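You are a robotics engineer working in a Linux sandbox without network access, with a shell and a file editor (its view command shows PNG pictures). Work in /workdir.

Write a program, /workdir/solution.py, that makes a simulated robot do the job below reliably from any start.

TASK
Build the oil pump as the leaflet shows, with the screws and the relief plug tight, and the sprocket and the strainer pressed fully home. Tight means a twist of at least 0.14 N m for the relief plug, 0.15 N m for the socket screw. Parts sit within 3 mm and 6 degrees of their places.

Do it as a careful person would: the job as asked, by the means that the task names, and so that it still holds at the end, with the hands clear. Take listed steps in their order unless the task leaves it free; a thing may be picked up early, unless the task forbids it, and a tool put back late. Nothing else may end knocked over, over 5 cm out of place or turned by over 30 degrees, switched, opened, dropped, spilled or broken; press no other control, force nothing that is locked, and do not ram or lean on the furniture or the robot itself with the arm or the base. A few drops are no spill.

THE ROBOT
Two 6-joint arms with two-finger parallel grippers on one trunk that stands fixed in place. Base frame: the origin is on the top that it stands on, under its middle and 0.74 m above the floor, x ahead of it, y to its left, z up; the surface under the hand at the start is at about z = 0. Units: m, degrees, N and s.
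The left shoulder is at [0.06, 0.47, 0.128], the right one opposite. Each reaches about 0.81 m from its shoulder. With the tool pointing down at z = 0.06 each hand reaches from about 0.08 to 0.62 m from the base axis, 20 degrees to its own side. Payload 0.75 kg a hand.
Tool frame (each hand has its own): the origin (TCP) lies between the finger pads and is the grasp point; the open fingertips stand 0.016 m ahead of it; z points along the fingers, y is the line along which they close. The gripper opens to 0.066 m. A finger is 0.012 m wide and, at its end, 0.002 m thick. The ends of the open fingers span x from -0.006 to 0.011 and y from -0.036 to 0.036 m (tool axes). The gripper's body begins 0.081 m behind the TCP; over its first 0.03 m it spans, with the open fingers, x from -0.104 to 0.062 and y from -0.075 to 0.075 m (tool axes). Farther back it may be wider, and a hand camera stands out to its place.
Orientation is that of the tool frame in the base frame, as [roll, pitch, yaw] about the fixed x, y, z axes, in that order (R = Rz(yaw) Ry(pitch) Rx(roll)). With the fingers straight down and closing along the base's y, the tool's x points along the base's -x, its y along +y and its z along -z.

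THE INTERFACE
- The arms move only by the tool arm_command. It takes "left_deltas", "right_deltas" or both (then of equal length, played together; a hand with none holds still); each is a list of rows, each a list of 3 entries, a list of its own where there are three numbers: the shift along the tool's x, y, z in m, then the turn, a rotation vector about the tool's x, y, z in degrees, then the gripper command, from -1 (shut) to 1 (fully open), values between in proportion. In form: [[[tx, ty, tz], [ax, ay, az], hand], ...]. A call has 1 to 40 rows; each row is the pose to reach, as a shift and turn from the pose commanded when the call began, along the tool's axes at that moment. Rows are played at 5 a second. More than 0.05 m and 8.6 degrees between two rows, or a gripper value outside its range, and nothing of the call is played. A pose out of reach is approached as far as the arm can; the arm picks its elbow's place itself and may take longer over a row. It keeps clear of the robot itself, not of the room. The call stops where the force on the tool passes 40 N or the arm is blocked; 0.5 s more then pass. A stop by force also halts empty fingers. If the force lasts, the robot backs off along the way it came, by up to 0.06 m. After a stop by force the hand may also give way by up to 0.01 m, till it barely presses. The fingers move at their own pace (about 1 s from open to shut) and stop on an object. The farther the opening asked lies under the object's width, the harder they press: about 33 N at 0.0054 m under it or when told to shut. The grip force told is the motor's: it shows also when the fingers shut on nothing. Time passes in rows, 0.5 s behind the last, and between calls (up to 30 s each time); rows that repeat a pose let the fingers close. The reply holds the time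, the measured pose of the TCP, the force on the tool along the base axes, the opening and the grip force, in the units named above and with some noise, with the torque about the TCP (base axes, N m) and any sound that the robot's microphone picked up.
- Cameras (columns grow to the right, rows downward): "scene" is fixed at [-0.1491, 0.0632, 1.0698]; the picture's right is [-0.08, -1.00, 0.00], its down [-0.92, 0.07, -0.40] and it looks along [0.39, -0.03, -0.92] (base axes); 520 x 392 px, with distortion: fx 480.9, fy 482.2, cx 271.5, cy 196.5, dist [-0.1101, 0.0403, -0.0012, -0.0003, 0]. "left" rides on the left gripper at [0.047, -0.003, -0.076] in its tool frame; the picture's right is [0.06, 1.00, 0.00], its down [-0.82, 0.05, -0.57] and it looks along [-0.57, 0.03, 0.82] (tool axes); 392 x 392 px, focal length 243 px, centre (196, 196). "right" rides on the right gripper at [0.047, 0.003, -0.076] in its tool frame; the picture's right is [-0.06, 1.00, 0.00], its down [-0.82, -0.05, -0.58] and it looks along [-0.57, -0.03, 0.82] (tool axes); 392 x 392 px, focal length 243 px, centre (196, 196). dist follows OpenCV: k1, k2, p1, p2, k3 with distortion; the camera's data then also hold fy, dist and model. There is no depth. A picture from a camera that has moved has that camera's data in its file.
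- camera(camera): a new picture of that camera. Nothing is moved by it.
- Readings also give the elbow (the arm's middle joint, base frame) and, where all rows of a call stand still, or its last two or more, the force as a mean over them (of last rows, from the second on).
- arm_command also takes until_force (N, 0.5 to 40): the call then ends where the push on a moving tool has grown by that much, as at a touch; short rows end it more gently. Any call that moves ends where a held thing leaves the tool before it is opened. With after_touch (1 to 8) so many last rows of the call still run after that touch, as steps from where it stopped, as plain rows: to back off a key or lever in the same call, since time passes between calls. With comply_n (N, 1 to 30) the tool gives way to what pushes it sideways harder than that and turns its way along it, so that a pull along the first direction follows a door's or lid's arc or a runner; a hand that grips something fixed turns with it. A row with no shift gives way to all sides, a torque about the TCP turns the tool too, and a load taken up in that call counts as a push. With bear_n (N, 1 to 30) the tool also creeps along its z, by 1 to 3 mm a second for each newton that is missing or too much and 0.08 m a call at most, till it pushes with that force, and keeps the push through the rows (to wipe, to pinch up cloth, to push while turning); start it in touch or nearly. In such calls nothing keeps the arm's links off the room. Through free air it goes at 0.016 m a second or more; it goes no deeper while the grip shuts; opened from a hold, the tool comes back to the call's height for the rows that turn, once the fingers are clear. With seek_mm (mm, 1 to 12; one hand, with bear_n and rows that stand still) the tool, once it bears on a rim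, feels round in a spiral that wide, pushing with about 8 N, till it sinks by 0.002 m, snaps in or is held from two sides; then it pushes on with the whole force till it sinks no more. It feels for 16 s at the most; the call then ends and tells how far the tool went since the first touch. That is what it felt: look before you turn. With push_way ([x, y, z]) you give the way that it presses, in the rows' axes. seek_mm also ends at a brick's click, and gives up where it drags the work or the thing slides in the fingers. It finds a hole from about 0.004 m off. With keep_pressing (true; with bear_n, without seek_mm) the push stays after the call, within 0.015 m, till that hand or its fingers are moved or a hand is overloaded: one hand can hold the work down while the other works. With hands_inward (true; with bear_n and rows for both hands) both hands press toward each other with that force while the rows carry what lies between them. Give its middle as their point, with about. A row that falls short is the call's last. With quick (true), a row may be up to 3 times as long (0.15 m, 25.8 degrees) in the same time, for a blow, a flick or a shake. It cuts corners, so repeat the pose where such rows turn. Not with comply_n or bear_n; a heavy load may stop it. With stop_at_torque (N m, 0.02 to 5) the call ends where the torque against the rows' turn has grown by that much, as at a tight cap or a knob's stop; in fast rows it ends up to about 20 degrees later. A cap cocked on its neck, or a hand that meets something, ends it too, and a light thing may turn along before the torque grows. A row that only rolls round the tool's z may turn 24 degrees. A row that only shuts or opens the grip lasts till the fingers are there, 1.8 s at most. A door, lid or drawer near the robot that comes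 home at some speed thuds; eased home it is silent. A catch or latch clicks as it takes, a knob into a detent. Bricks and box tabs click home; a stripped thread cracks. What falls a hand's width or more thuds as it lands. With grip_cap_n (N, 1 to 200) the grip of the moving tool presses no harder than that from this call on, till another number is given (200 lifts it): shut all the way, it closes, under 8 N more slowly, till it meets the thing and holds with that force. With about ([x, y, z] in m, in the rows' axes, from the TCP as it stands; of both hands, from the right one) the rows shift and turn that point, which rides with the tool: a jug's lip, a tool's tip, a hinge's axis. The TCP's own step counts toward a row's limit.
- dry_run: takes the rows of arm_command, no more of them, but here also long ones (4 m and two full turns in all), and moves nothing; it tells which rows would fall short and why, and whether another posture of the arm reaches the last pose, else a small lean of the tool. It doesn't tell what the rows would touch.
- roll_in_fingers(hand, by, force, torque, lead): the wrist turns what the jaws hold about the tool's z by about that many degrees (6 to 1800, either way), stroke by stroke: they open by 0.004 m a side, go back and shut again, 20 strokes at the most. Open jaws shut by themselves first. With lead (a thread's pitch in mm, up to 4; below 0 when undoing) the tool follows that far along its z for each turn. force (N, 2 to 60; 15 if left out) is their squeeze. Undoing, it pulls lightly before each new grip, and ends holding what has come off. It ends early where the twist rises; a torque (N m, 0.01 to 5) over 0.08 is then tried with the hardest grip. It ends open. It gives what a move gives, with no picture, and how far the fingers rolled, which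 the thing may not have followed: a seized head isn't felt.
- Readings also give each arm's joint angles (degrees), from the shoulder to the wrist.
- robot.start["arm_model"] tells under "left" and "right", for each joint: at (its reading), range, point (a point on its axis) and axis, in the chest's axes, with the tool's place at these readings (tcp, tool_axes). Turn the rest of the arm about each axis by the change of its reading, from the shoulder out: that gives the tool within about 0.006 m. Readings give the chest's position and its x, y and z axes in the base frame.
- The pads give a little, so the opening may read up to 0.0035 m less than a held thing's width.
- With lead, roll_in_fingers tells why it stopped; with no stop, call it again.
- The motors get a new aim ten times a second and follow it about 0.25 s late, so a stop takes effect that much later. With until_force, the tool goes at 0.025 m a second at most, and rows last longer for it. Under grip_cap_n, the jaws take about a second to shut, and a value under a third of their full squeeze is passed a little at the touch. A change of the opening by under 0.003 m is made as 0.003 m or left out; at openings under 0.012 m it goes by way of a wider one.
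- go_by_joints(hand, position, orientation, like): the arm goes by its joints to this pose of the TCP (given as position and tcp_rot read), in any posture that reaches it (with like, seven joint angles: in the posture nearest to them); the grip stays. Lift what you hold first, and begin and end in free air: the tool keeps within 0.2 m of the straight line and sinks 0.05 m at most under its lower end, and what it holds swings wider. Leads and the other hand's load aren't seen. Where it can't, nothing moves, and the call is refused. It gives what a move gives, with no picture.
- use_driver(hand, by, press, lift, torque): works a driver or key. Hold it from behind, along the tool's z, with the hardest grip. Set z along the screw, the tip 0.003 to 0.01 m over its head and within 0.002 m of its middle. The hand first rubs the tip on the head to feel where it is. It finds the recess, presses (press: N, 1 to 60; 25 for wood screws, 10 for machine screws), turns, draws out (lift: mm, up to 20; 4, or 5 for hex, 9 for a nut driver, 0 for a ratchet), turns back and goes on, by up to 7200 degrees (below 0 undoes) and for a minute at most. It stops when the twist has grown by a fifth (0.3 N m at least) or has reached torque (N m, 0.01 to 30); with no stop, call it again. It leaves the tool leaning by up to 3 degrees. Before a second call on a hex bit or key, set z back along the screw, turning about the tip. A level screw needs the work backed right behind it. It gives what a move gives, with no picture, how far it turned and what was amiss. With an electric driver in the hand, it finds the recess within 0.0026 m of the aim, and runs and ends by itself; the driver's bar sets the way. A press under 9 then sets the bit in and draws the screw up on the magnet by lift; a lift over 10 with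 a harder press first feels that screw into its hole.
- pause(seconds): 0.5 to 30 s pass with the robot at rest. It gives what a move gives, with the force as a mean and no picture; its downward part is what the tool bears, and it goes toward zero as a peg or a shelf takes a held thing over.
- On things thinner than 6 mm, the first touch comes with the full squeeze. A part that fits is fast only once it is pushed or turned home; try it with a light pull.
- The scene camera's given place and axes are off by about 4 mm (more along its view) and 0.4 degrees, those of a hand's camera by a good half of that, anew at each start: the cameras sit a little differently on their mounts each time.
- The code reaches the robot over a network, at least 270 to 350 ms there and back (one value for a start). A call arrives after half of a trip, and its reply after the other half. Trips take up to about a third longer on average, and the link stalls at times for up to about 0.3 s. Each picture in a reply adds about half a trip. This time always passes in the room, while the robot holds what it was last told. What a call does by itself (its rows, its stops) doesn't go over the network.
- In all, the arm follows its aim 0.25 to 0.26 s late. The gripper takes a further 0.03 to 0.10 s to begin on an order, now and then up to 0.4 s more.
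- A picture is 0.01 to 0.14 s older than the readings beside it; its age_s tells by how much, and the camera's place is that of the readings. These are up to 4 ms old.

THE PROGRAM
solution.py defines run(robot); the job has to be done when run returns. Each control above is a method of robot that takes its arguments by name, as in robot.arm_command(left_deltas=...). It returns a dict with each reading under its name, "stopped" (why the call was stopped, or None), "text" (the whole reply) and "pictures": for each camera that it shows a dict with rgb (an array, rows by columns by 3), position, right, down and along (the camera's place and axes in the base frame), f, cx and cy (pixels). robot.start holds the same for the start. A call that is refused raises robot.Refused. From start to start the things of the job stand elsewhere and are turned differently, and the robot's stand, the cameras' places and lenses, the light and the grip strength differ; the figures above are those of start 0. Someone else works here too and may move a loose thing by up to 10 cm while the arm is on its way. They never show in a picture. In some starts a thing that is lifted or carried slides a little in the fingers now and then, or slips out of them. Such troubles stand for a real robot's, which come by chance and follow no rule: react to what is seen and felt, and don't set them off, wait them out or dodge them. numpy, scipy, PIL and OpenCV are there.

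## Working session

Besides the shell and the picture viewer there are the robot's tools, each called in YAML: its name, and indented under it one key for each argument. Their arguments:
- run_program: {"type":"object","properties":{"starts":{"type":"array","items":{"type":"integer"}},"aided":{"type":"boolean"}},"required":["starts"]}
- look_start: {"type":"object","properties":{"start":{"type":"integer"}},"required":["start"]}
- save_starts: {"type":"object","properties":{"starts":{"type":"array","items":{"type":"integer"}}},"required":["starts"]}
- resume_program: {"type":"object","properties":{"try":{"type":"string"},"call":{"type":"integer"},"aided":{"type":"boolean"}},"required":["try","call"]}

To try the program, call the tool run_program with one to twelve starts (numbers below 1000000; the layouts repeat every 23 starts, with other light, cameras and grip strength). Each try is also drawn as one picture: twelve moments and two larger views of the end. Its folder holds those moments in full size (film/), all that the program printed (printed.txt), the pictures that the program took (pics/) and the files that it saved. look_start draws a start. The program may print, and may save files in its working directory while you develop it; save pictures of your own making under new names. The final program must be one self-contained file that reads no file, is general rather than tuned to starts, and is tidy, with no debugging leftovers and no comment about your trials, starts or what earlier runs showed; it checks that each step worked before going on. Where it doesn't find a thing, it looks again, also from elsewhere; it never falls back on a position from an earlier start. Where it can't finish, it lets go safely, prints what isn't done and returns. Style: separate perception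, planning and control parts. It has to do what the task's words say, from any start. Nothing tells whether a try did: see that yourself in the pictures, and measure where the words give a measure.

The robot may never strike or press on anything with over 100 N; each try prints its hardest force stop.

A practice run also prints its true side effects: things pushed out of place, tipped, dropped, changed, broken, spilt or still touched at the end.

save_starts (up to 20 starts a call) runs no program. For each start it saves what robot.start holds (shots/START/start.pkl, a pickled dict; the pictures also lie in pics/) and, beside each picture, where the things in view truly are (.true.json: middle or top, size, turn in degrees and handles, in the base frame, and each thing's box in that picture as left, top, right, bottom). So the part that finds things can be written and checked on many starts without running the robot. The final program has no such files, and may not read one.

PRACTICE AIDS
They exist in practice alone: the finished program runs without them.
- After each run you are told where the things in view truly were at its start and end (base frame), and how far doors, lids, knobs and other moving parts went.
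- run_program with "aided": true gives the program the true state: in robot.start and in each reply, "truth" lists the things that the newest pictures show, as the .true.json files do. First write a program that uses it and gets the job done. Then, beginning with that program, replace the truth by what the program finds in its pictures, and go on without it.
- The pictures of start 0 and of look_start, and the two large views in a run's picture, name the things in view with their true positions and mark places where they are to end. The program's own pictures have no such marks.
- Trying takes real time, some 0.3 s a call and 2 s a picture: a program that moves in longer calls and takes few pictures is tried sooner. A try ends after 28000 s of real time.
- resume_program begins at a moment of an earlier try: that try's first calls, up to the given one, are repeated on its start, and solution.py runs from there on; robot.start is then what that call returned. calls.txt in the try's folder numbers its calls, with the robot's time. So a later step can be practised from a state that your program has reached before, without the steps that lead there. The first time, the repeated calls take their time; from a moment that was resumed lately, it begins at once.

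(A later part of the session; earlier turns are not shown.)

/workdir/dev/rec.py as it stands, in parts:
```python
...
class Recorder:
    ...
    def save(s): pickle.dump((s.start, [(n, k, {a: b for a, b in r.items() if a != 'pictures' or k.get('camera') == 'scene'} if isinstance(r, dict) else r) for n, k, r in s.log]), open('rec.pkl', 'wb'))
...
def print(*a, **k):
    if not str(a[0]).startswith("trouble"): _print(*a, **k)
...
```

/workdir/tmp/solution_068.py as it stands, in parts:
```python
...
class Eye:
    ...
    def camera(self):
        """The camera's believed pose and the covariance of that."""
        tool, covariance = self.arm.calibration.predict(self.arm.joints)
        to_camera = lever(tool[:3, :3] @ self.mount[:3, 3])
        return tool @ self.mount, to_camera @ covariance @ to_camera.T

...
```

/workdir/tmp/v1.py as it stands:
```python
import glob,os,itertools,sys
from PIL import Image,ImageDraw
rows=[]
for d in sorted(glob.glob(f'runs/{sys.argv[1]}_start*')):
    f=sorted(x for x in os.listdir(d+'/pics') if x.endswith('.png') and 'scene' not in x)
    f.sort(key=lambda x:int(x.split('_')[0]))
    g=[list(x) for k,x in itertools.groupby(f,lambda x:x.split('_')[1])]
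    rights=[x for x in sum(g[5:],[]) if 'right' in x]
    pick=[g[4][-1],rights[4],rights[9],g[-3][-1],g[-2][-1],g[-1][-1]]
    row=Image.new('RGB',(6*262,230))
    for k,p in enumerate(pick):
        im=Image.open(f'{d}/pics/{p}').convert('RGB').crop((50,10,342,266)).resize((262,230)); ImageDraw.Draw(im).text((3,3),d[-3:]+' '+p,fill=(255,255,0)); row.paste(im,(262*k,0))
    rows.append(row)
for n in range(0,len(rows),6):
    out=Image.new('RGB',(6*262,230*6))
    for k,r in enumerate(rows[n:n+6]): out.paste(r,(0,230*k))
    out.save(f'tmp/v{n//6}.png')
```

View /workdir/tmp/v0.png

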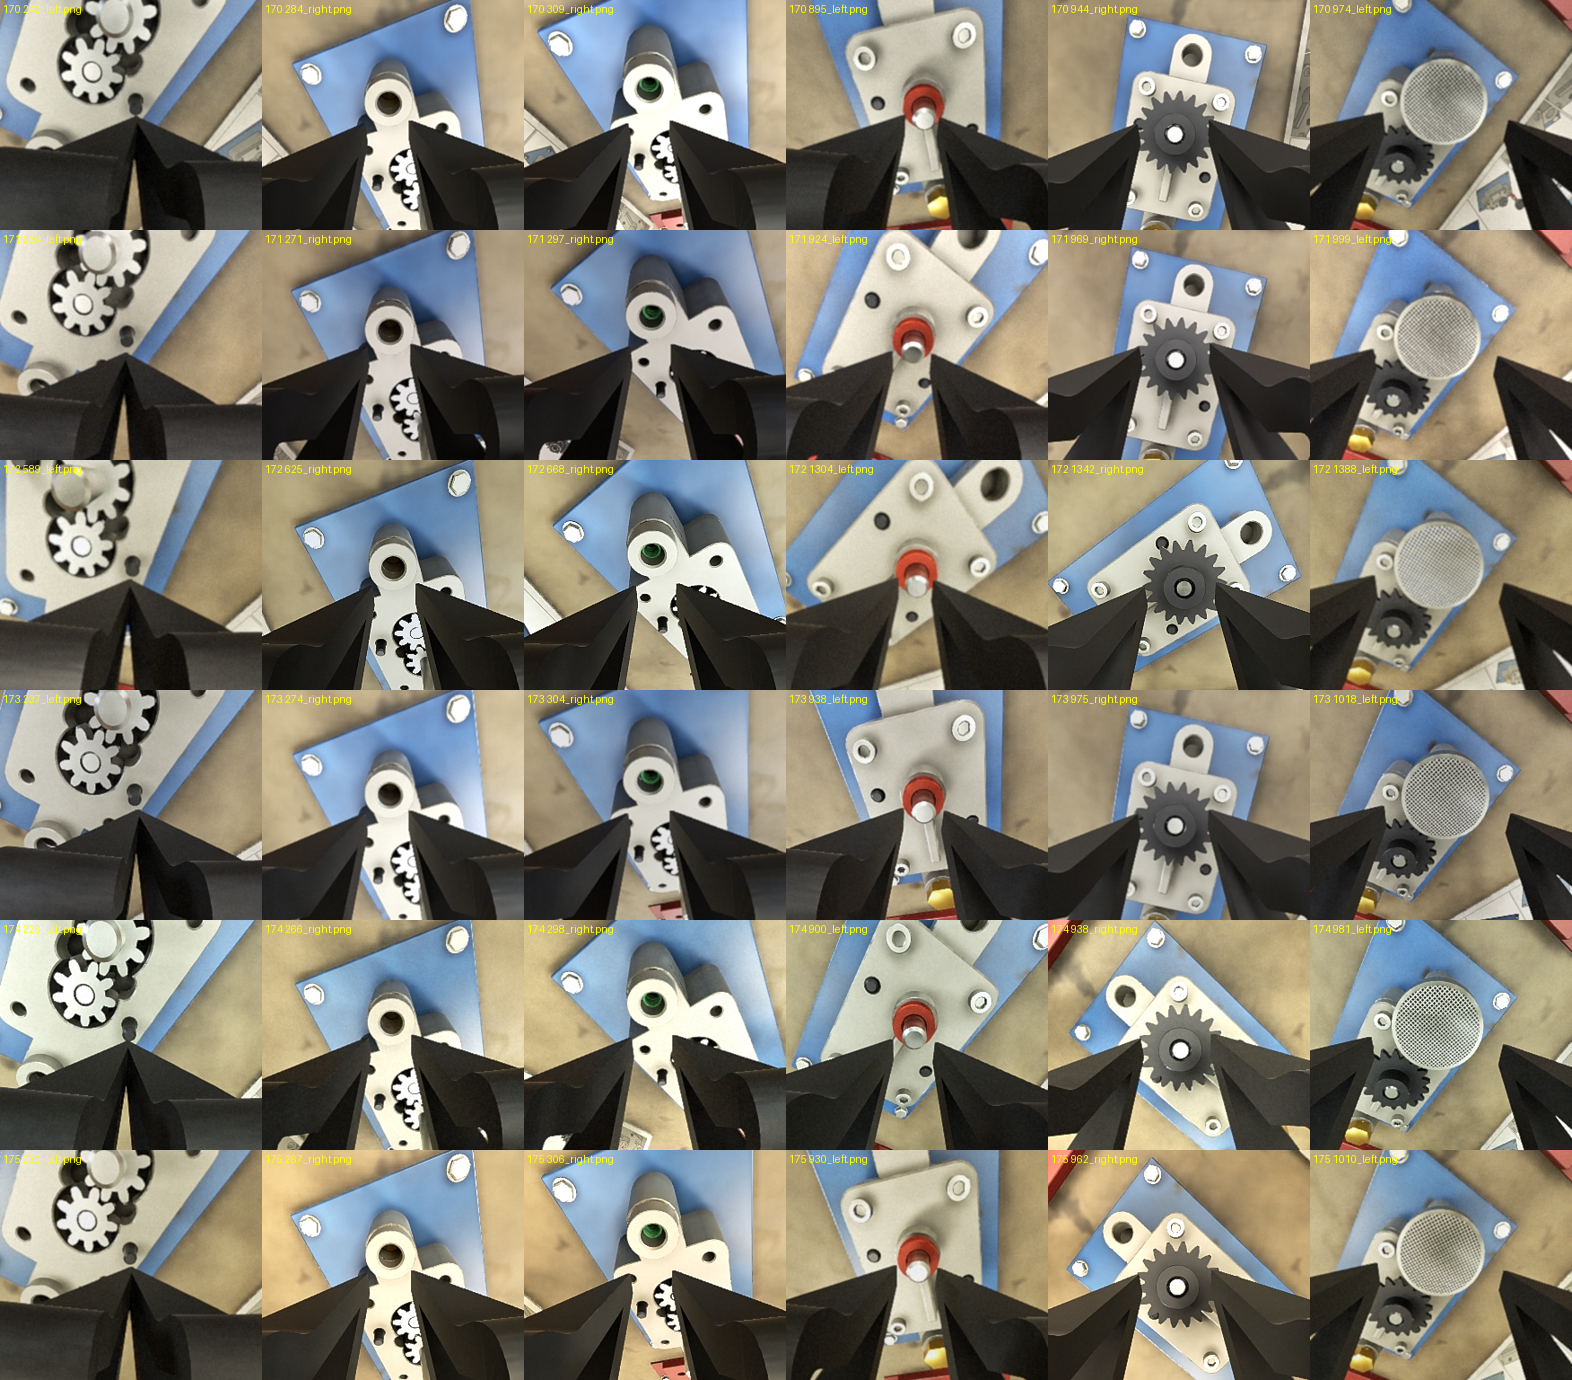

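View /workdir/tmp/v1.png

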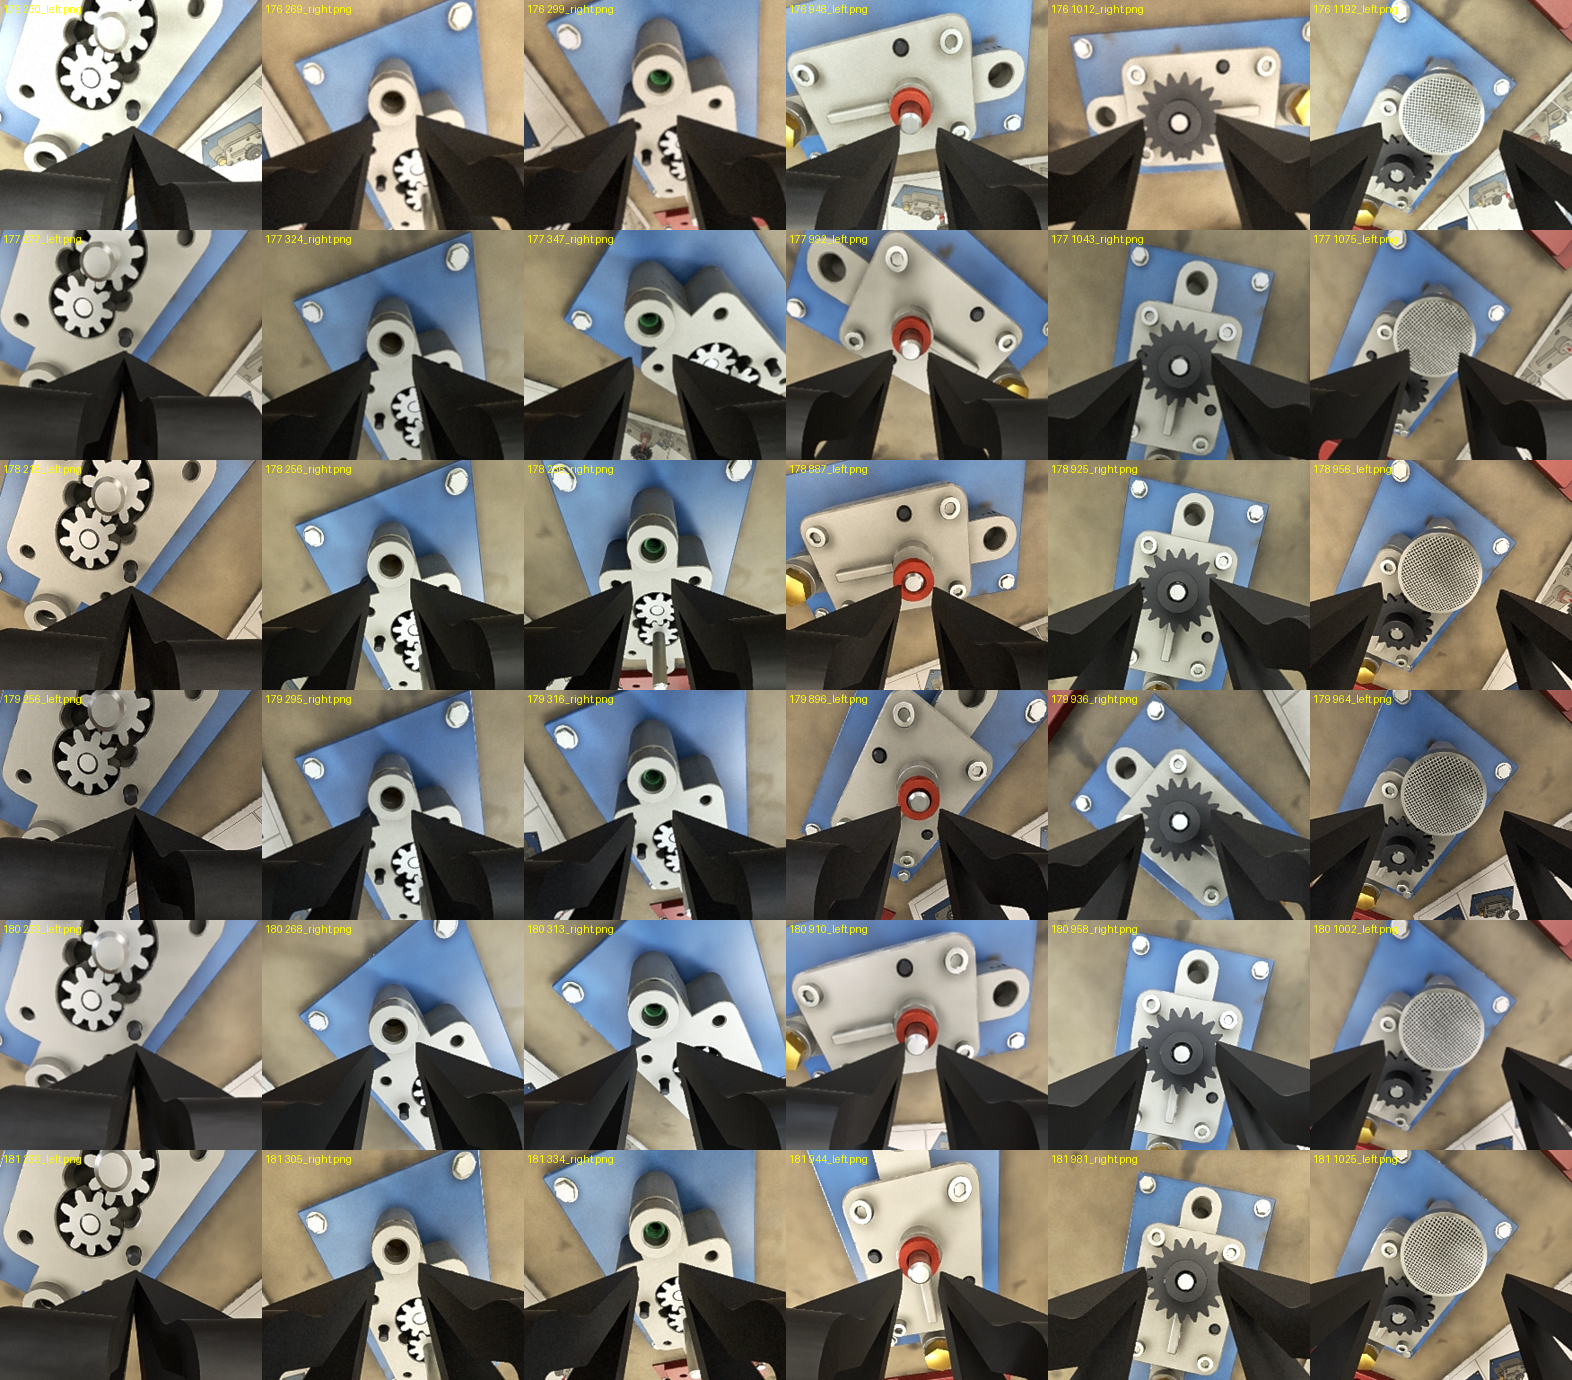

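```bash
cd /workdir; cat > tmp/v2.py <<'E'
import glob,os,sys
from PIL import Image,ImageDraw
ims=[]
for a in sys.argv[1:]:
    run,lo,hi=a.split(':'); d='runs/'+run
    for p in sorted((x for x in os.listdir(d+'/pics') if x.endswith('.png') and int(lo)<=int(x.split('_')[0])<=int(hi)),key=lambda x:int(x.split('_')[0])):
        im=Image.open(f'{d}/pics/{p}').convert('RGB').resize((260,260)); ImageDraw.Draw(im).text((3,3),run[-3:]+' '+p,fill=(255,255,0)); ims.append(im)
out=Image.new('RGB',(6*260,260*(-(-len(ims)//6))))
for k,im in enumerate(ims): out.paste(im,(260*(k%6),260*(k//6)))
out.save('tmp/a.png')
E
python tmp/v2.py 068_start171:272:350 068_start175:280:360; cat src/65_arm.py
```

```text
class Trouble(Exception):
    """A step has gone wrong in a way that another try may mend."""


class NoWay(Trouble):
    """An arm has no way to a pose, and has not moved."""


class Friction:
    """Learns how far each joint's aim has to lead it: for its sag, and for a dry friction that grows with its load."""

    def __init__(self):
        self.states = np.array([[0.0] * 6, [0, -0.165, -0.15, -0.55, -0.45, 0],
                                [0.11, 0.14, 0.12, 0.13, 0.17, 0.12], [0, 0.105, 0.1, 0.3, 0.3, 0]]).T
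        self.covariance = np.tile(np.diag([0.06, 0.03, 0.08, 0.025]) ** 2, (6, 1, 1))

    @staticmethod
    def causes(loads, ways):
        return np.c_[np.ones(6), loads, ways * np.ones(6), ways * np.abs(loads)]

    def lead(self, loads, ways):
        return (self.states * self.causes(loads, ways)).sum(1)

    def expect_change(self, spread):
        self.covariance[:, 0, 0] += spread ** 2

    def learn(self, lead, loads, moved):
        """A joint that has come to rest in free air trails its aim by all of these."""
        self.expect_change(0.015)
        causes = self.causes(loads, np.sign(moved))
        for joint in np.flatnonzero(np.abs(moved) > 0.6):
            h, P = causes[joint], self.covariance[joint]
            miss = lead[joint] - h @ self.states[joint]
            variance = h @ P @ h + max(0.17, abs(miss) / 2) ** 2
            self.states[joint] += P @ h * miss / variance
            self.covariance[joint] = P - np.outer(P @ h, h @ P) / variance


class Arm:
    """Moves one arm to true poses, against the friction and the softness of its joints."""

    FULL_OPENING = 66.0
    SHOULDER = 1
    OUT_OF_REACH = "a pose is out of its reach"
    SCATTER = np.array([0.1, 0.1, 0.12, 0.1, 0.1, 0.1])
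    STIFFNESS = np.radians([70, 245, 280, 62, 110, 10])

    def __init__(self, robot, side):
        self.robot, self.side, start = robot, side, robot.start
        chest = pose(np.array(start["chest position"]) * 1000, nearest_rotation(np.array(start["chest axes"]).T))
        self.chain = Chain(start["arm_model"][side], chest)
        self.calibration, self.friction = Calibration(self.chain), Friction()
        self.sounds, self.stop = [], None
        self.note(start)
        self.aim, self.asked_opening = self.joints, self.FULL_OPENING

    def note(self, reply):
        """Takes in the readings of a reply; the reading of the tool's pose sharpens those of the joints."""
        def reading(name):
            return np.array(reply[f"{self.side}_{name}"], float)

        self.read = pose(reading("position") * 1000, from_angles(*reading("tcp_rot")))
        joints = reading("joint angles")[Chain.JOINTS]
        J, miss = self.chain.jacobian(joints), difference(self.read, self.chain.place(joints)[0])
        self.joints = joints + np.linalg.solve(J.T @ J + 0.5 * np.eye(6), J.T @ miss)
        self.opening = float(reading("opening")) * 1000
        self.force = reading("ft_force")  #DEV
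        self.sounds.append(str(reply.get("heard", "")))
        self.twist, self.reply = -reading("torque") @ self.read[:3, 2], reply

    def has_heard(self, sound):
        return any(sound in heard for heard in self.sounds)

    def tool(self):
        return self.calibration.predict(self.joints)[0]

    def aim_for(self, joints, ways=0):
        return joints + self.friction.lead(self.chain.gravity_loads(joints), ways)

    def relax(self):
        """Sets the aim to where the joints are, so that the arm pushes on nothing."""
        self.aim = self.aim_for(self.joints)
        T = self.chain.place(self.aim)[0]
        try:
            self.note(self.robot.go_by_joints(hand=self.side, position=(T[:3, 3] / 1000).tolist(),
                                              orientation=to_angles(T[:3, :3]).tolist(),
                                              like=np.insert(self.aim, 2, 0.0).tolist()))
        except self.robot.Refused:
            self.note(self.robot.pause(seconds=0.5))

    def command(self, steps, **options):
        """Plays rows, given as poses from the commanded one; a call that is cut short leaves the arm relaxed."""
        grip = 2 * self.asked_opening / self.FULL_OPENING - 1
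        rows = [[(shift / 1000).tolist(), turn.tolist(), grip] for shift, turn in steps]
        self.note(self.robot.arm_command(**{self.side + "_deltas": rows}, **options))
        self.stop = self.reply["stopped"]
        if not self.stop and "out of reach" in self.reply["text"]:
            self.stop = self.OUT_OF_REACH
        if not self.stop and "bear_n" not in options and np.abs(self.aim - self.joints).max() > 8:
            self.stop = "it is far from its aim"
        dev_command(self, options)  #DEV
        if self.stop:
            self.relax()
        return not self.stop

    def play(self, aims, **options):
        """Commands these joint angles, one set to a row."""
        while aims:
            back, steps = inverse(self.chain.place(self.aim)[0]), []
            for aim in aims[:40]:
                step = back @ self.chain.place(aim)[0]
                if np.abs(aim - self.aim).sum() > 170 and np.linalg.norm(rotation_vector(step[:3, :3])) > 140:
                    break
                steps.append((step[:3, 3], rotation_vector(step[:3, :3])))
            self.aim, aims = aims[len(steps) - 1], aims[len(steps):]
            if not self.command(steps, **options):
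                raise Trouble(f"the {self.side} arm was stopped: {self.stop}")

    def rows_to(self, last, aim, stride):
        """Even steps from one aim to another, none longer than the stride or than a row may turn."""
        count = 1
        while True:
            aims = np.linspace(last, aim, count + 1)
            poses = [self.chain.place(a)[0] for a in aims]
            steps = np.array([difference(b, a) for a, b in zip(poses, poses[1:])]).reshape(-1, 2, 3)
            over = max((np.linalg.norm(steps, axis=2) / (stride, 7.5)).max(), np.abs(aims[1] - aims[0]).max() / 12)
            if over <= 1:
                return list(aims[1:])
            count = int(np.ceil(count * over))

    def follow(self, *legs, stride=40.0, free=True, extra=0.0):
        """Goes along legs, each a list of joint readings; it takes up the joints' slack first and rests after each."""
        aims, here = [self.aim], self.joints
        for leg in legs:
            for index, there in enumerate(leg):
                moved = there - here
                ways = np.clip(moved / 0.05, -1, 1)
                if index == 0 and np.abs(moved).max() > 1:
                    aims += self.rows_to(aims[-1], self.aim_for(here, ways), 40.0)
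                aims += self.rows_to(aims[-1], self.aim_for(there, ways) + ways * extra, stride)
                here = there
            aims += aims[-1:] * 2
        self.play(aims[1:] + [self.aim_for(here)])
        if free:
            self.friction.learn(aims[-1] - self.joints, self.chain.gravity_loads(self.joints), moved)
            if np.abs(self.joints - here).max() > 1.2:
                log("    off its aim", self.joints - here)  #DEV
                self.relax()

    def admits(self, tool, opening):
        """Asks the robot whether it lets the fingers, so far open, come to a true pose and a little nearer its foot."""
        outward = (tool[:3, 3] - self.chain.points[1]) * (1, 1, 0)
        if np.linalg.norm(outward) > 230:
            return True
        high = self.chain.reach(shifted(tool, 60 * UP + 40 * unit(outward)), ease=0)
        goal = None if high is None else self.calibration.joints_for(shifted(tool, -4 * unit(outward)), high)
        if goal is None:
            return False
        if abs(self.asked_opening - opening) > 1:
            self.grip(opening)
        back = inverse(self.chain.place(self.aim)[0])
        steps = [back @ self.chain.place(aim)[0] for aim in (*np.linspace(self.aim, high, 7)[1:], goal)]
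        rows = [[(step[:3, 3] / 1000).tolist(), rotation_vector(step[:3, :3]).tolist(), 1] for step in steps]
        log("    dry", to_angles(tool[:3, :3]), self.robot.dry_run(**{self.side + "_deltas": rows})["text"][:110])  #DEV
        return f"{len(rows)} (row" not in self.robot.dry_run(**{self.side + "_deltas": rows})["text"]

    def straight(self, start, end, near):
        """Joint readings along a straight line between true poses, or None if it leaves the arm's reach."""
        path = []
        for T in between(start, end, int(np.linalg.norm(end[:3, 3] - start[:3, 3]) / 25) + 1):
            near = self.calibration.joints_for(T, near)
            if near is None:
                return None
            path.append(near)
        return path

    def move(self, target, stride=12.0, free=True):
        """Goes straight to a true pose nearby."""
        path = self.straight(self.tool(), target, self.joints)
        if path is None:
            raise Trouble(f"the {self.side} arm can't reach")
        self.follow(path, stride=stride, free=free)

    def grip(self, opening, **options):
        self.asked_opening = min(opening, self.FULL_OPENING)
        self.play([self.aim] * 2, **options)

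    def dip_way(self, point):
        """How a point of the tool moves for each mm that the shoulder alone raises it, and the turn for that."""
        motion = lever(self.tool()[:3, :3] @ point)[:3] @ self.chain.jacobian(self.joints)[:, self.SHOULDER]
        return motion / motion[2], np.eye(6)[self.SHOULDER] / motion[2]

    def dip(self, point, depth):
        """Lowers a point of the tool by the shoulder alone, which leaves no sideways scatter; a stop just ends it."""
        with contextlib.suppress(Trouble):
            self.follow([self.joints - depth * self.dip_way(point)[1]], stride=4.0, free=False)

    def correction(self, miss, point, tolerance):
        """The change of joints that best makes up for a miss at a point of the tool, moving few of them."""
        J = lever(self.tool()[:3, :3] @ point) @ self.chain.jacobian(self.joints) / tolerance[:, None]
        miss, options = miss / tolerance, []
        for used in list(itertools.product((0, 1), repeat=6))[1:]:
            change = np.linalg.lstsq(J * used, miss, rcond=None)[0] * used
            options.append((np.sum((J @ change - miss) ** 2) + 0.5 * np.sum((J * self.SCATTER * used) ** 2), change))
        return min(options, key=lambda option: option[0])[1]

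    def line_up(self, target, point, heights, sideways, turn=0.6, tries=8):
        """Brings a point of the tool to where a dip of the shoulder takes it to its place in the target pose.

        It ends between the two heights over that place, and gives the miss that is left.
        """
        tolerance, extra = np.array([sideways, sideways, 0.8, 0.6, 0.6, turn]), np.zeros(6)
        for attempt in range(tries + 1):
            tool, way = self.tool(), self.dip_way(point)[0]
            miss = np.r_[apply(target, point) - apply(tool, point), difference(target, tool)[3:]]
            inside = heights[0] <= -miss[2] <= heights[1]
            miss[:3] += way * (-miss[2] if inside else np.mean(heights))
            near = np.hypot(*miss[:2]) < sideways * (1 + 0.5 * attempt / tries)
            if attempt == tries or (inside and near and (np.abs(miss[3:]) < 1.5 * tolerance[3:]).all()):
                log("    line_up", attempt, miss)  #DEV
                return np.linalg.norm(miss[:3])
            before, change = self.joints, self.correction(miss, point, tolerance)
            self.follow([before + change], free=False, extra=extra)
            DEV.setdefault('lu', []).append((self.side, attempt, before, change, extra, self.joints, miss))  #DEV
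            short = np.abs(change) - (self.joints - before) * np.sign(change)
            extra = np.where(change == 0, extra, (extra + 0.5 * short.clip(-0.25, 0.25)).clip(-0.3, 0.6))

    def press(self, target, force, point):
        """Goes on to a true pose with a push straight down; each joint is led by as much as it will give."""
        goal = self.calibration.joints_for(target, self.joints)
        if goal is None:
            raise Trouble(f"the {self.side} arm can't reach")
        J = lever(target[:3, :3] @ point)[:3] @ self.chain.jacobian(goal)
        give = np.degrees(J.T @ (-force * UP)) / 1000 / self.STIFFNESS
        aim = self.aim_for(goal, 0.5 * np.clip((goal - self.joints) / 0.3, -1, 1)) + give
        self.play(self.rows_to(self.aim, aim, 5.0) + [aim] * 3)
        dev_press(self, give)  #DEV

    def press_on(self, target, force, point):
        """Presses toward a true pose a few mm at a time, for as long as the tool gets on and nothing snaps."""
        while True:
            before = self.tool()[2, 3]
            left = max(0, before - 4 - target[2, 3])
            self.press(shifted(target, UP * left), force, point)
            if left == 0 or self.tool()[2, 3] > before - 2 or self.has_heard("snap"):
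                return

    def sink(self, target):
        """Goes down to a true pose in short moves, for as long as the tool gets on."""
        while True:
            left = max(0, self.tool()[2, 3] - 13 - target[2, 3])
            self.move(shifted(target, UP * left), 4.0, free=False)
            if left == 0 or self.tool()[2, 3] > target[2, 3] + left + 6:
                return

    def ease(self):
        """Takes a push back by degrees."""
        self.play(self.rows_to(self.aim, self.aim_for(self.joints), 10.0))

    def bear(self, force, seek=None, turns=(0.0, 0.0)):
        """Pushes straight down, feeling round for a hole or turning about the upright if asked; then relaxes."""
        down = -self.tool()[2, :3]
        options = {"bear_n": force, **({"seek_mm": seek} if seek else {})}
        if down[2] < 0.999:
            options["push_way"] = down.tolist()
        if self.command([(np.zeros(3), down * turn) for turn in turns], **options):
            self.relax()

    def roll(self, angle, step=22.0, **options):
        """Turns the wrist alone, clockwise as seen from behind; tells whether it went all the way."""
        count = int(np.ceil(abs(angle) / step))
        self.aim = self.aim + angle * self.chain.clockwise
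        turns = np.r_[np.arange(1, count + 1), count] / count * angle
        return self.command([(np.zeros(3), UP * turn) for turn in turns], **options)
```

View /workdir/tmp/a.png

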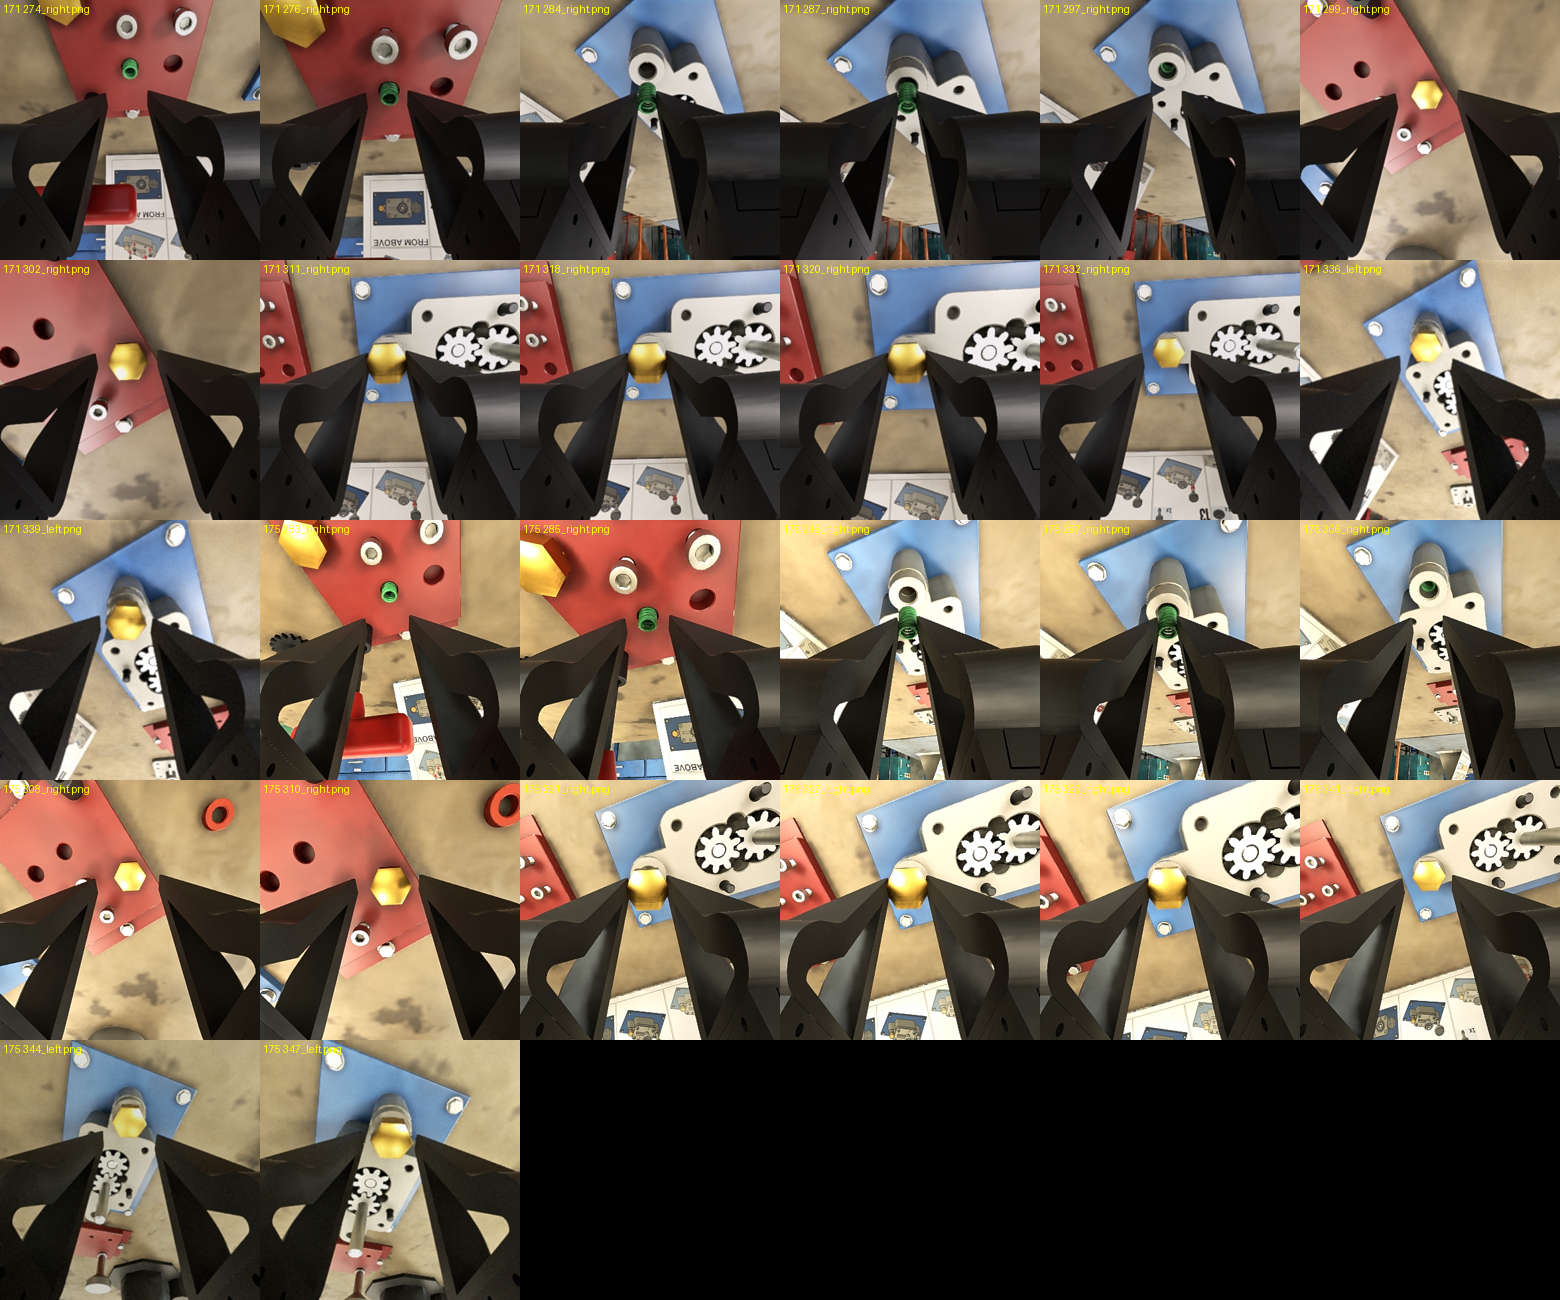

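```bash
cd /workdir; python - <<'E'
import os
for run,pic in (('068_start171',311),('068_start175',321)):
    f=sorted(int(x.split('_')[0]) for x in os.listdir(f'runs/{run}/pics') if x.endswith('.png') and not x.startswith('000'))
    k=f.index(pic); L=open(f'runs/{run}/calls.txt').read().splitlines()
    i=[n for n,l in enumerate(L) if 'camera' in l][k]
    print(run, L[i-1:i+9])
E
grep -h -B3 -A1 "passed its limit" runs/066_start149/printed.txt runs/062_start10[27]/printed.txt | cut -c1-260 | head -40; grep -n "def dev_command" -A14 dev/rec.py
```

```text
068_start171 ['269 512.9 s arm_command', '270 513.2 s camera', '271 515.7 s arm_command', '272 516.8 s go_by_joints', '273 517.8 s go_by_joints', '274 521.6 s arm_command', '275 523.6 s arm_command', '276 523.9 s camera', '277 526.8 s arm_command', '278 527.1 s camera']
068_start175 ['277 567.6 s arm_command', '278 568.0 s camera', '279 571.1 s arm_command', '280 572.2 s go_by_joints', '281 573.3 s go_by_joints', '282 577.0 s arm_command', '283 579.1 s arm_command', '284 579.5 s camera', '285 582.3 s arm_command', '286 582.7 s camera']
19:def dev_command(arm, options):
20-    s = sound(arm.reply)
21-    if s.startswith('stops so far'): s = ''
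22-    if s.strip() or arm.stop: log('    !', arm.side, options, arm.stop, s)
23-TRUE = {'cover': 'pump cover', 'sprocket': 'chain sprocket', 'strainer': 'oil strainer'}
24-def true_name(n): return TRUE.get(n, 'socket screw' if n.startswith('screw') else 'dowel' if n.startswith('dowel') else n)
25-def truth_of(part, T):
26-    T = DEV.get('shift', np.eye(4)) @ T
27-    tr = [t for t in DEV['rec'].log[-1][2].get('truth', []) if t['name'] == true_name(part.name)]
28-    if not tr: return ''
29-    h = part.shape.corners()[:, 2].max(); c = apply(T, (0, 0, h / 2))
30-    t = min(tr, key=lambda t: np.linalg.norm(np.array(t['centre']) * 1000 - c))
31-    return f"true-believed {np.array(t['centre']) * 1000 - c} yaw {t['yaw']} ({yaw_of(T):.1f}) tilt {t['tilt']} z {t['foot_top_z']}"
32-def dev_look(hand, fit, before, things, loose):
33-    a = hand.arm; held = [(hand.held.name, a.tool() @ hand.grasp)] if hand.held else []
```

```bash
cd /workdir; cat > solution.py <<'E'
import numpy as np
from scipy.spatial.transform import Rotation as Ro
def show(tag,r): print(tag,r['right_position'],r['right_ft_force'],r['right_torque'],r['right_joint angles'],r['stopped'])
def run(robot):
    r=robot.pause(seconds=0.5); show('start',r); print(r['right_tcp_rot'])
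    R=Ro.from_euler('xyz',r['right_tcp_rot'],degrees=True).as_matrix()
    robot.camera(camera='scene')
    for way in (-1,-1,-1,-1,1,1,1,1,1,1,-1,-1):
        d=(R.T@np.array([0,0,0.006*way])).tolist()
        show(way,robot.arm_command(right_deltas=[[d,[0,0,0],-1]]*2))
E
```

```text
(no output)
```

resume_program:
  try: "068_start171"
  call: 270

```text
start 171: the program ran to its end; ended at 530 s after 14 calls; force stops 0; side effects: op plug is still touched; picture: runs/069_start171/film.png
truly, at the start (base frame, m): idler pin middle [0.3, 0.295, 0.023], turned -90.0 degrees; drive gear middle [0.3, 0.349, 0.05], turned -90.0 degrees; relief piston middle [0.275, -0.104, 0.015], turned -90.0 degrees; relief spring middle [0.275, -0.14, 0.015], turned -90.0 degrees; pump cover middle [0.359, 0.479, 0.014], turned -105.0 degrees; shaft seal middle [0.049, -0.214, 0.005], turned -100.0 degrees; relief plug middle [0.225, -0.178, 0.019], turned -90.0 degrees; chain sprocket middle [0.368, -0.254, 0.009], turned -99.0 degrees; oil strainer middle [0.21, 0.35, 0.044], turned -90.0 degrees; socket screw middle [0.207, -0.14, 0.018], turned -90.0 degrees; socket screw middle [0.207, -0.104, 0.018], turned -90.0 degrees; socket screw middle [0.241, -0.14, 0.018], turned -90.0 degrees; socket screw middle [0.241, -0.104, 0.018], turned -90.0 degrees; hex key middle [0.307, -0.178, 0.07], turned -90.0 degrees; leaflet middle [0.526, 0.022, 0.133], turned -91.0 degrees
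truly, at the end (base frame, m): idler pin middle [0.255, 0.079, 0.033], turned -92.0 degrees; drive gear middle [0.255, 0.11, 0.06], turned -120.0 degrees; idler gear middle [0.255, 0.079, 0.04], turned 140.0 degrees; pump cover middle [0.359, 0.479, 0.014], turned -105.0 degrees; shaft seal middle [0.049, -0.214, 0.005], turned -100.0 degrees; dowel middle [0.224, 0.111, 0.053], turned -30.0 degrees; relief plug middle [0.254, 0.017, 0.099], turned 120.0 degrees; chain sprocket middle [0.368, -0.254, 0.009], turned -99.0 degrees; oil strainer middle [0.21, 0.35, 0.044], turned -90.0 degrees; socket screw middle [0.207, -0.14, 0.018], turned -90.0 degrees; socket screw middle [0.207, -0.104, 0.018], turned -90.0 degrees; socket screw middle [0.241, -0.14, 0.018], turned -90.0 degrees; socket screw middle [0.241, -0.104, 0.018], turned -90.0 degrees; hex key middle [0.307, -0.178, 0.07], turned -90.0 degrees; leaflet middle [0.526, 0.022, 0.133], turned -91.0 degrees
start [0.2571, 0.0172, 0.1139] [0.2, 2.7, -1.5] [0.06, -0.07, -0.03] [62.1, 41.7, 0.0, 49.7, 15.6, 94.8, 63.9] None
[178.5, -16.7, 178.8]
-1 [0.2573, 0.0172, 0.1098] [4.8, 9.2, 1.3] [-0.2, 0.1, 0.08] [62.1, 41.7, 0.0, 50.5, 15.7, 93.9, 63.7] None
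-1 [0.2572, 0.0172, 0.1047] [4.8, 9.5, 0.9] [-0.21, 0.07, 0.04] [62.1, 41.7, 0.0, 51.5, 15.7, 92.9, 63.4] None
-1 [0.2573, 0.0176, 0.1007] [3.6, 7.6, 1.6] [-0.21, 0.07, 0.04] [62.1, 41.7, 0.0, 52.2, 15.7, 92.0, 63.1] None
-1 [0.2575, 0.0175, 0.096] [3.4, 6.3, 0.5] [-0.17, 0.1, 0.07] [62.1, 41.7, 0.0, 53.1, 15.7, 91.0, 62.8] None
1 [0.2569, 0.0164, 0.0966] [-1.1, -4.0, -3.9] [0.16, -0.14, -0.03] [62.1, 41.7, 0.0, 53.1, 15.7, 91.5, 62.8] None
1 [0.2571, 0.017, 0.1031] [-3.6, -3.6, -4.7] [0.17, -0.15, -0.03] [62.1, 41.6, 0.0, 51.9, 15.7, 92.6, 63.1] None
1 [0.2568, 0.016, 0.1062] [-1.9, -2.6, -3.9] [0.2, -0.15, -0.07] [62.1, 41.6, 0.0, 51.4, 15.7, 93.4, 63.3] None
1 [0.2571, 0.0167, 0.1136] [-1.6, -2.3, -3.7] [0.22, -0.12, -0.04] [62.1, 41.6, 0.0, 50.0, 15.7, 94.6, 63.7] None
1 [0.2574, 0.0168, 0.1199] [-2.2, -2.9, -3.3] [0.18, -0.14, -0.04] [62.1, 41.5, 0.0, 48.9, 15.6, 95.6, 64.0] None
1 [0.2573, 0.0164, 0.1255] [-2.9, -4.0, -4.0] [0.14, -0.21, -0.04] [62.1, 41.5, 0.0, 47.8, 15.7, 96.7, 64.2] None
-1 [0.2579, 0.0169, 0.1232] [5.0, 9.0, 2.0] [-0.21, 0.1, 0.05] [62.1, 41.5, 0.0, 48.3, 15.7, 96.1, 64.2] None
-1 [0.2578, 0.0174, 0.1185] [3.8, 8.0, 1.8] [-0.22, 0.06, 0.04] [62.1, 41.5, 0.0, 49.2, 15.7, 95.1, 64.0] None
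```

```bash
cd /workdir; cat > solution.py <<'E'
def run(robot):
    print(robot.start['text'][:900])
E
```

```text
(no output)
```

resume_program:
  try: "068_start171"
  call: 271

```text
start 171: the program ran to its end; ended at 516 s after 0 calls; force stops 1, the hardest at 40 N; side effects: op plug is still touched; picture: runs/070_start171/film.png
truly, at the start (base frame, m): idler pin middle [0.3, 0.295, 0.023], turned -90.0 degrees; drive gear middle [0.3, 0.349, 0.05], turned -90.0 degrees; relief piston middle [0.275, -0.104, 0.015], turned -90.0 degrees; relief spring middle [0.275, -0.14, 0.015], turned -90.0 degrees; pump cover middle [0.359, 0.479, 0.014], turned -105.0 degrees; shaft seal middle [0.049, -0.214, 0.005], turned -100.0 degrees; relief plug middle [0.225, -0.178, 0.019], turned -90.0 degrees; chain sprocket middle [0.368, -0.254, 0.009], turned -99.0 degrees; oil strainer middle [0.21, 0.35, 0.044], turned -90.0 degrees; socket screw middle [0.207, -0.14, 0.018], turned -90.0 degrees; socket screw middle [0.207, -0.104, 0.018], turned -90.0 degrees; socket screw middle [0.241, -0.14, 0.018], turned -90.0 degrees; socket screw middle [0.241, -0.104, 0.018], turned -90.0 degrees; hex key middle [0.307, -0.178, 0.07], turned -90.0 degrees; leaflet middle [0.526, 0.022, 0.133], turned -91.0 degrees
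truly, at the end (base frame, m): idler pin middle [0.255, 0.079, 0.033], turned -92.0 degrees; drive gear middle [0.255, 0.11, 0.06], turned -120.0 degrees; idler gear middle [0.255, 0.079, 0.04], turned 140.0 degrees; pump cover middle [0.359, 0.479, 0.014], turned -105.0 degrees; shaft seal middle [0.049, -0.214, 0.005], turned -100.0 degrees; dowel middle [0.224, 0.111, 0.053], turned -30.0 degrees; relief plug middle [0.255, 0.017, 0.074], turned 120.0 degrees; chain sprocket middle [0.368, -0.254, 0.009], turned -99.0 degrees; oil strainer middle [0.21, 0.35, 0.044], turned -90.0 degrees; socket screw middle [0.207, -0.14, 0.018], turned -90.0 degrees; socket screw middle [0.207, -0.104, 0.018], turned -90.0 degrees; socket screw middle [0.241, -0.14, 0.018], turned -90.0 degrees; socket screw middle [0.241, -0.104, 0.018], turned -90.0 degrees; hex key middle [0.307, -0.178, 0.07], turned -90.0 degrees; leaflet middle [0.526, 0.022, 0.133], turned -91.0 degrees
clock: 515.7
left_position: [0.2699, 0.3946, 0.239]
left_tcp_rot: [-179.0, -1.7, 160.5]
left_ft_force: [-0.4, -0.3, 0.2]
left_torque: [0.01, 0.01, 0.03]
left_opening: 0.0
left_finger_force: 20.3
left_joint angles: [18.9, -24.6, 0.0, 112.1, 1.0, 94.3, -0.6]
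left_elbow: [-0.007, 0.4931, 0.426]
right_position: [0.2584, 0.0167, 0.094]
right_tcp_rot: [178.1, -16.9, 178.6]
right_ft_force: [-2.0, -1.4, -1.1]
right_torque: [0.14, -0.14, -0.05]
right_opening: 0.0231
right_finger_force: 26.0
right_joint angles: [61.8, 41.7, 0.0, 53.5, 16.0, 90.8, 62.8]
right_elbow: [0.1752, -0.255, 0.3117]
right joints allow a turn about the tool's z of: [110.0, -230.0]
chest position: [0.0001, -0.0001, 0.128]
chest axes: [[1.0, 0.0, 0.0], [0.0, 1.0, 0.0], [0.0, 0.0, 1.0]]
stops so far: 1, the hardest at 40 N
stopped in row 8 (right hand): the force on the tool passed its limit at 40 N (the readings are from after
```

```bash
cd /workdir; cp tmp/solution_068.py solution.py; ls runs/068_start172/pics | grep png | sort -n | sed -n 26,50p | tr '\n' ' '; python tmp/v2.py 068_start176:950:1200
```

```text
099_left.png 107_left.png 229_left.png 453_left.png 455_left.png 468_left.png 478_left.png 480_left.png 490_left.png 492_left.png 499_left.png 502_left.png 512_left.png 514_left.png 522_left.png 524_left.png 540_left.png 543_left.png 557_left.png 559_left.png 570_left.png 572_left.png 586_left.png 589_left.png 602_right.png 
```

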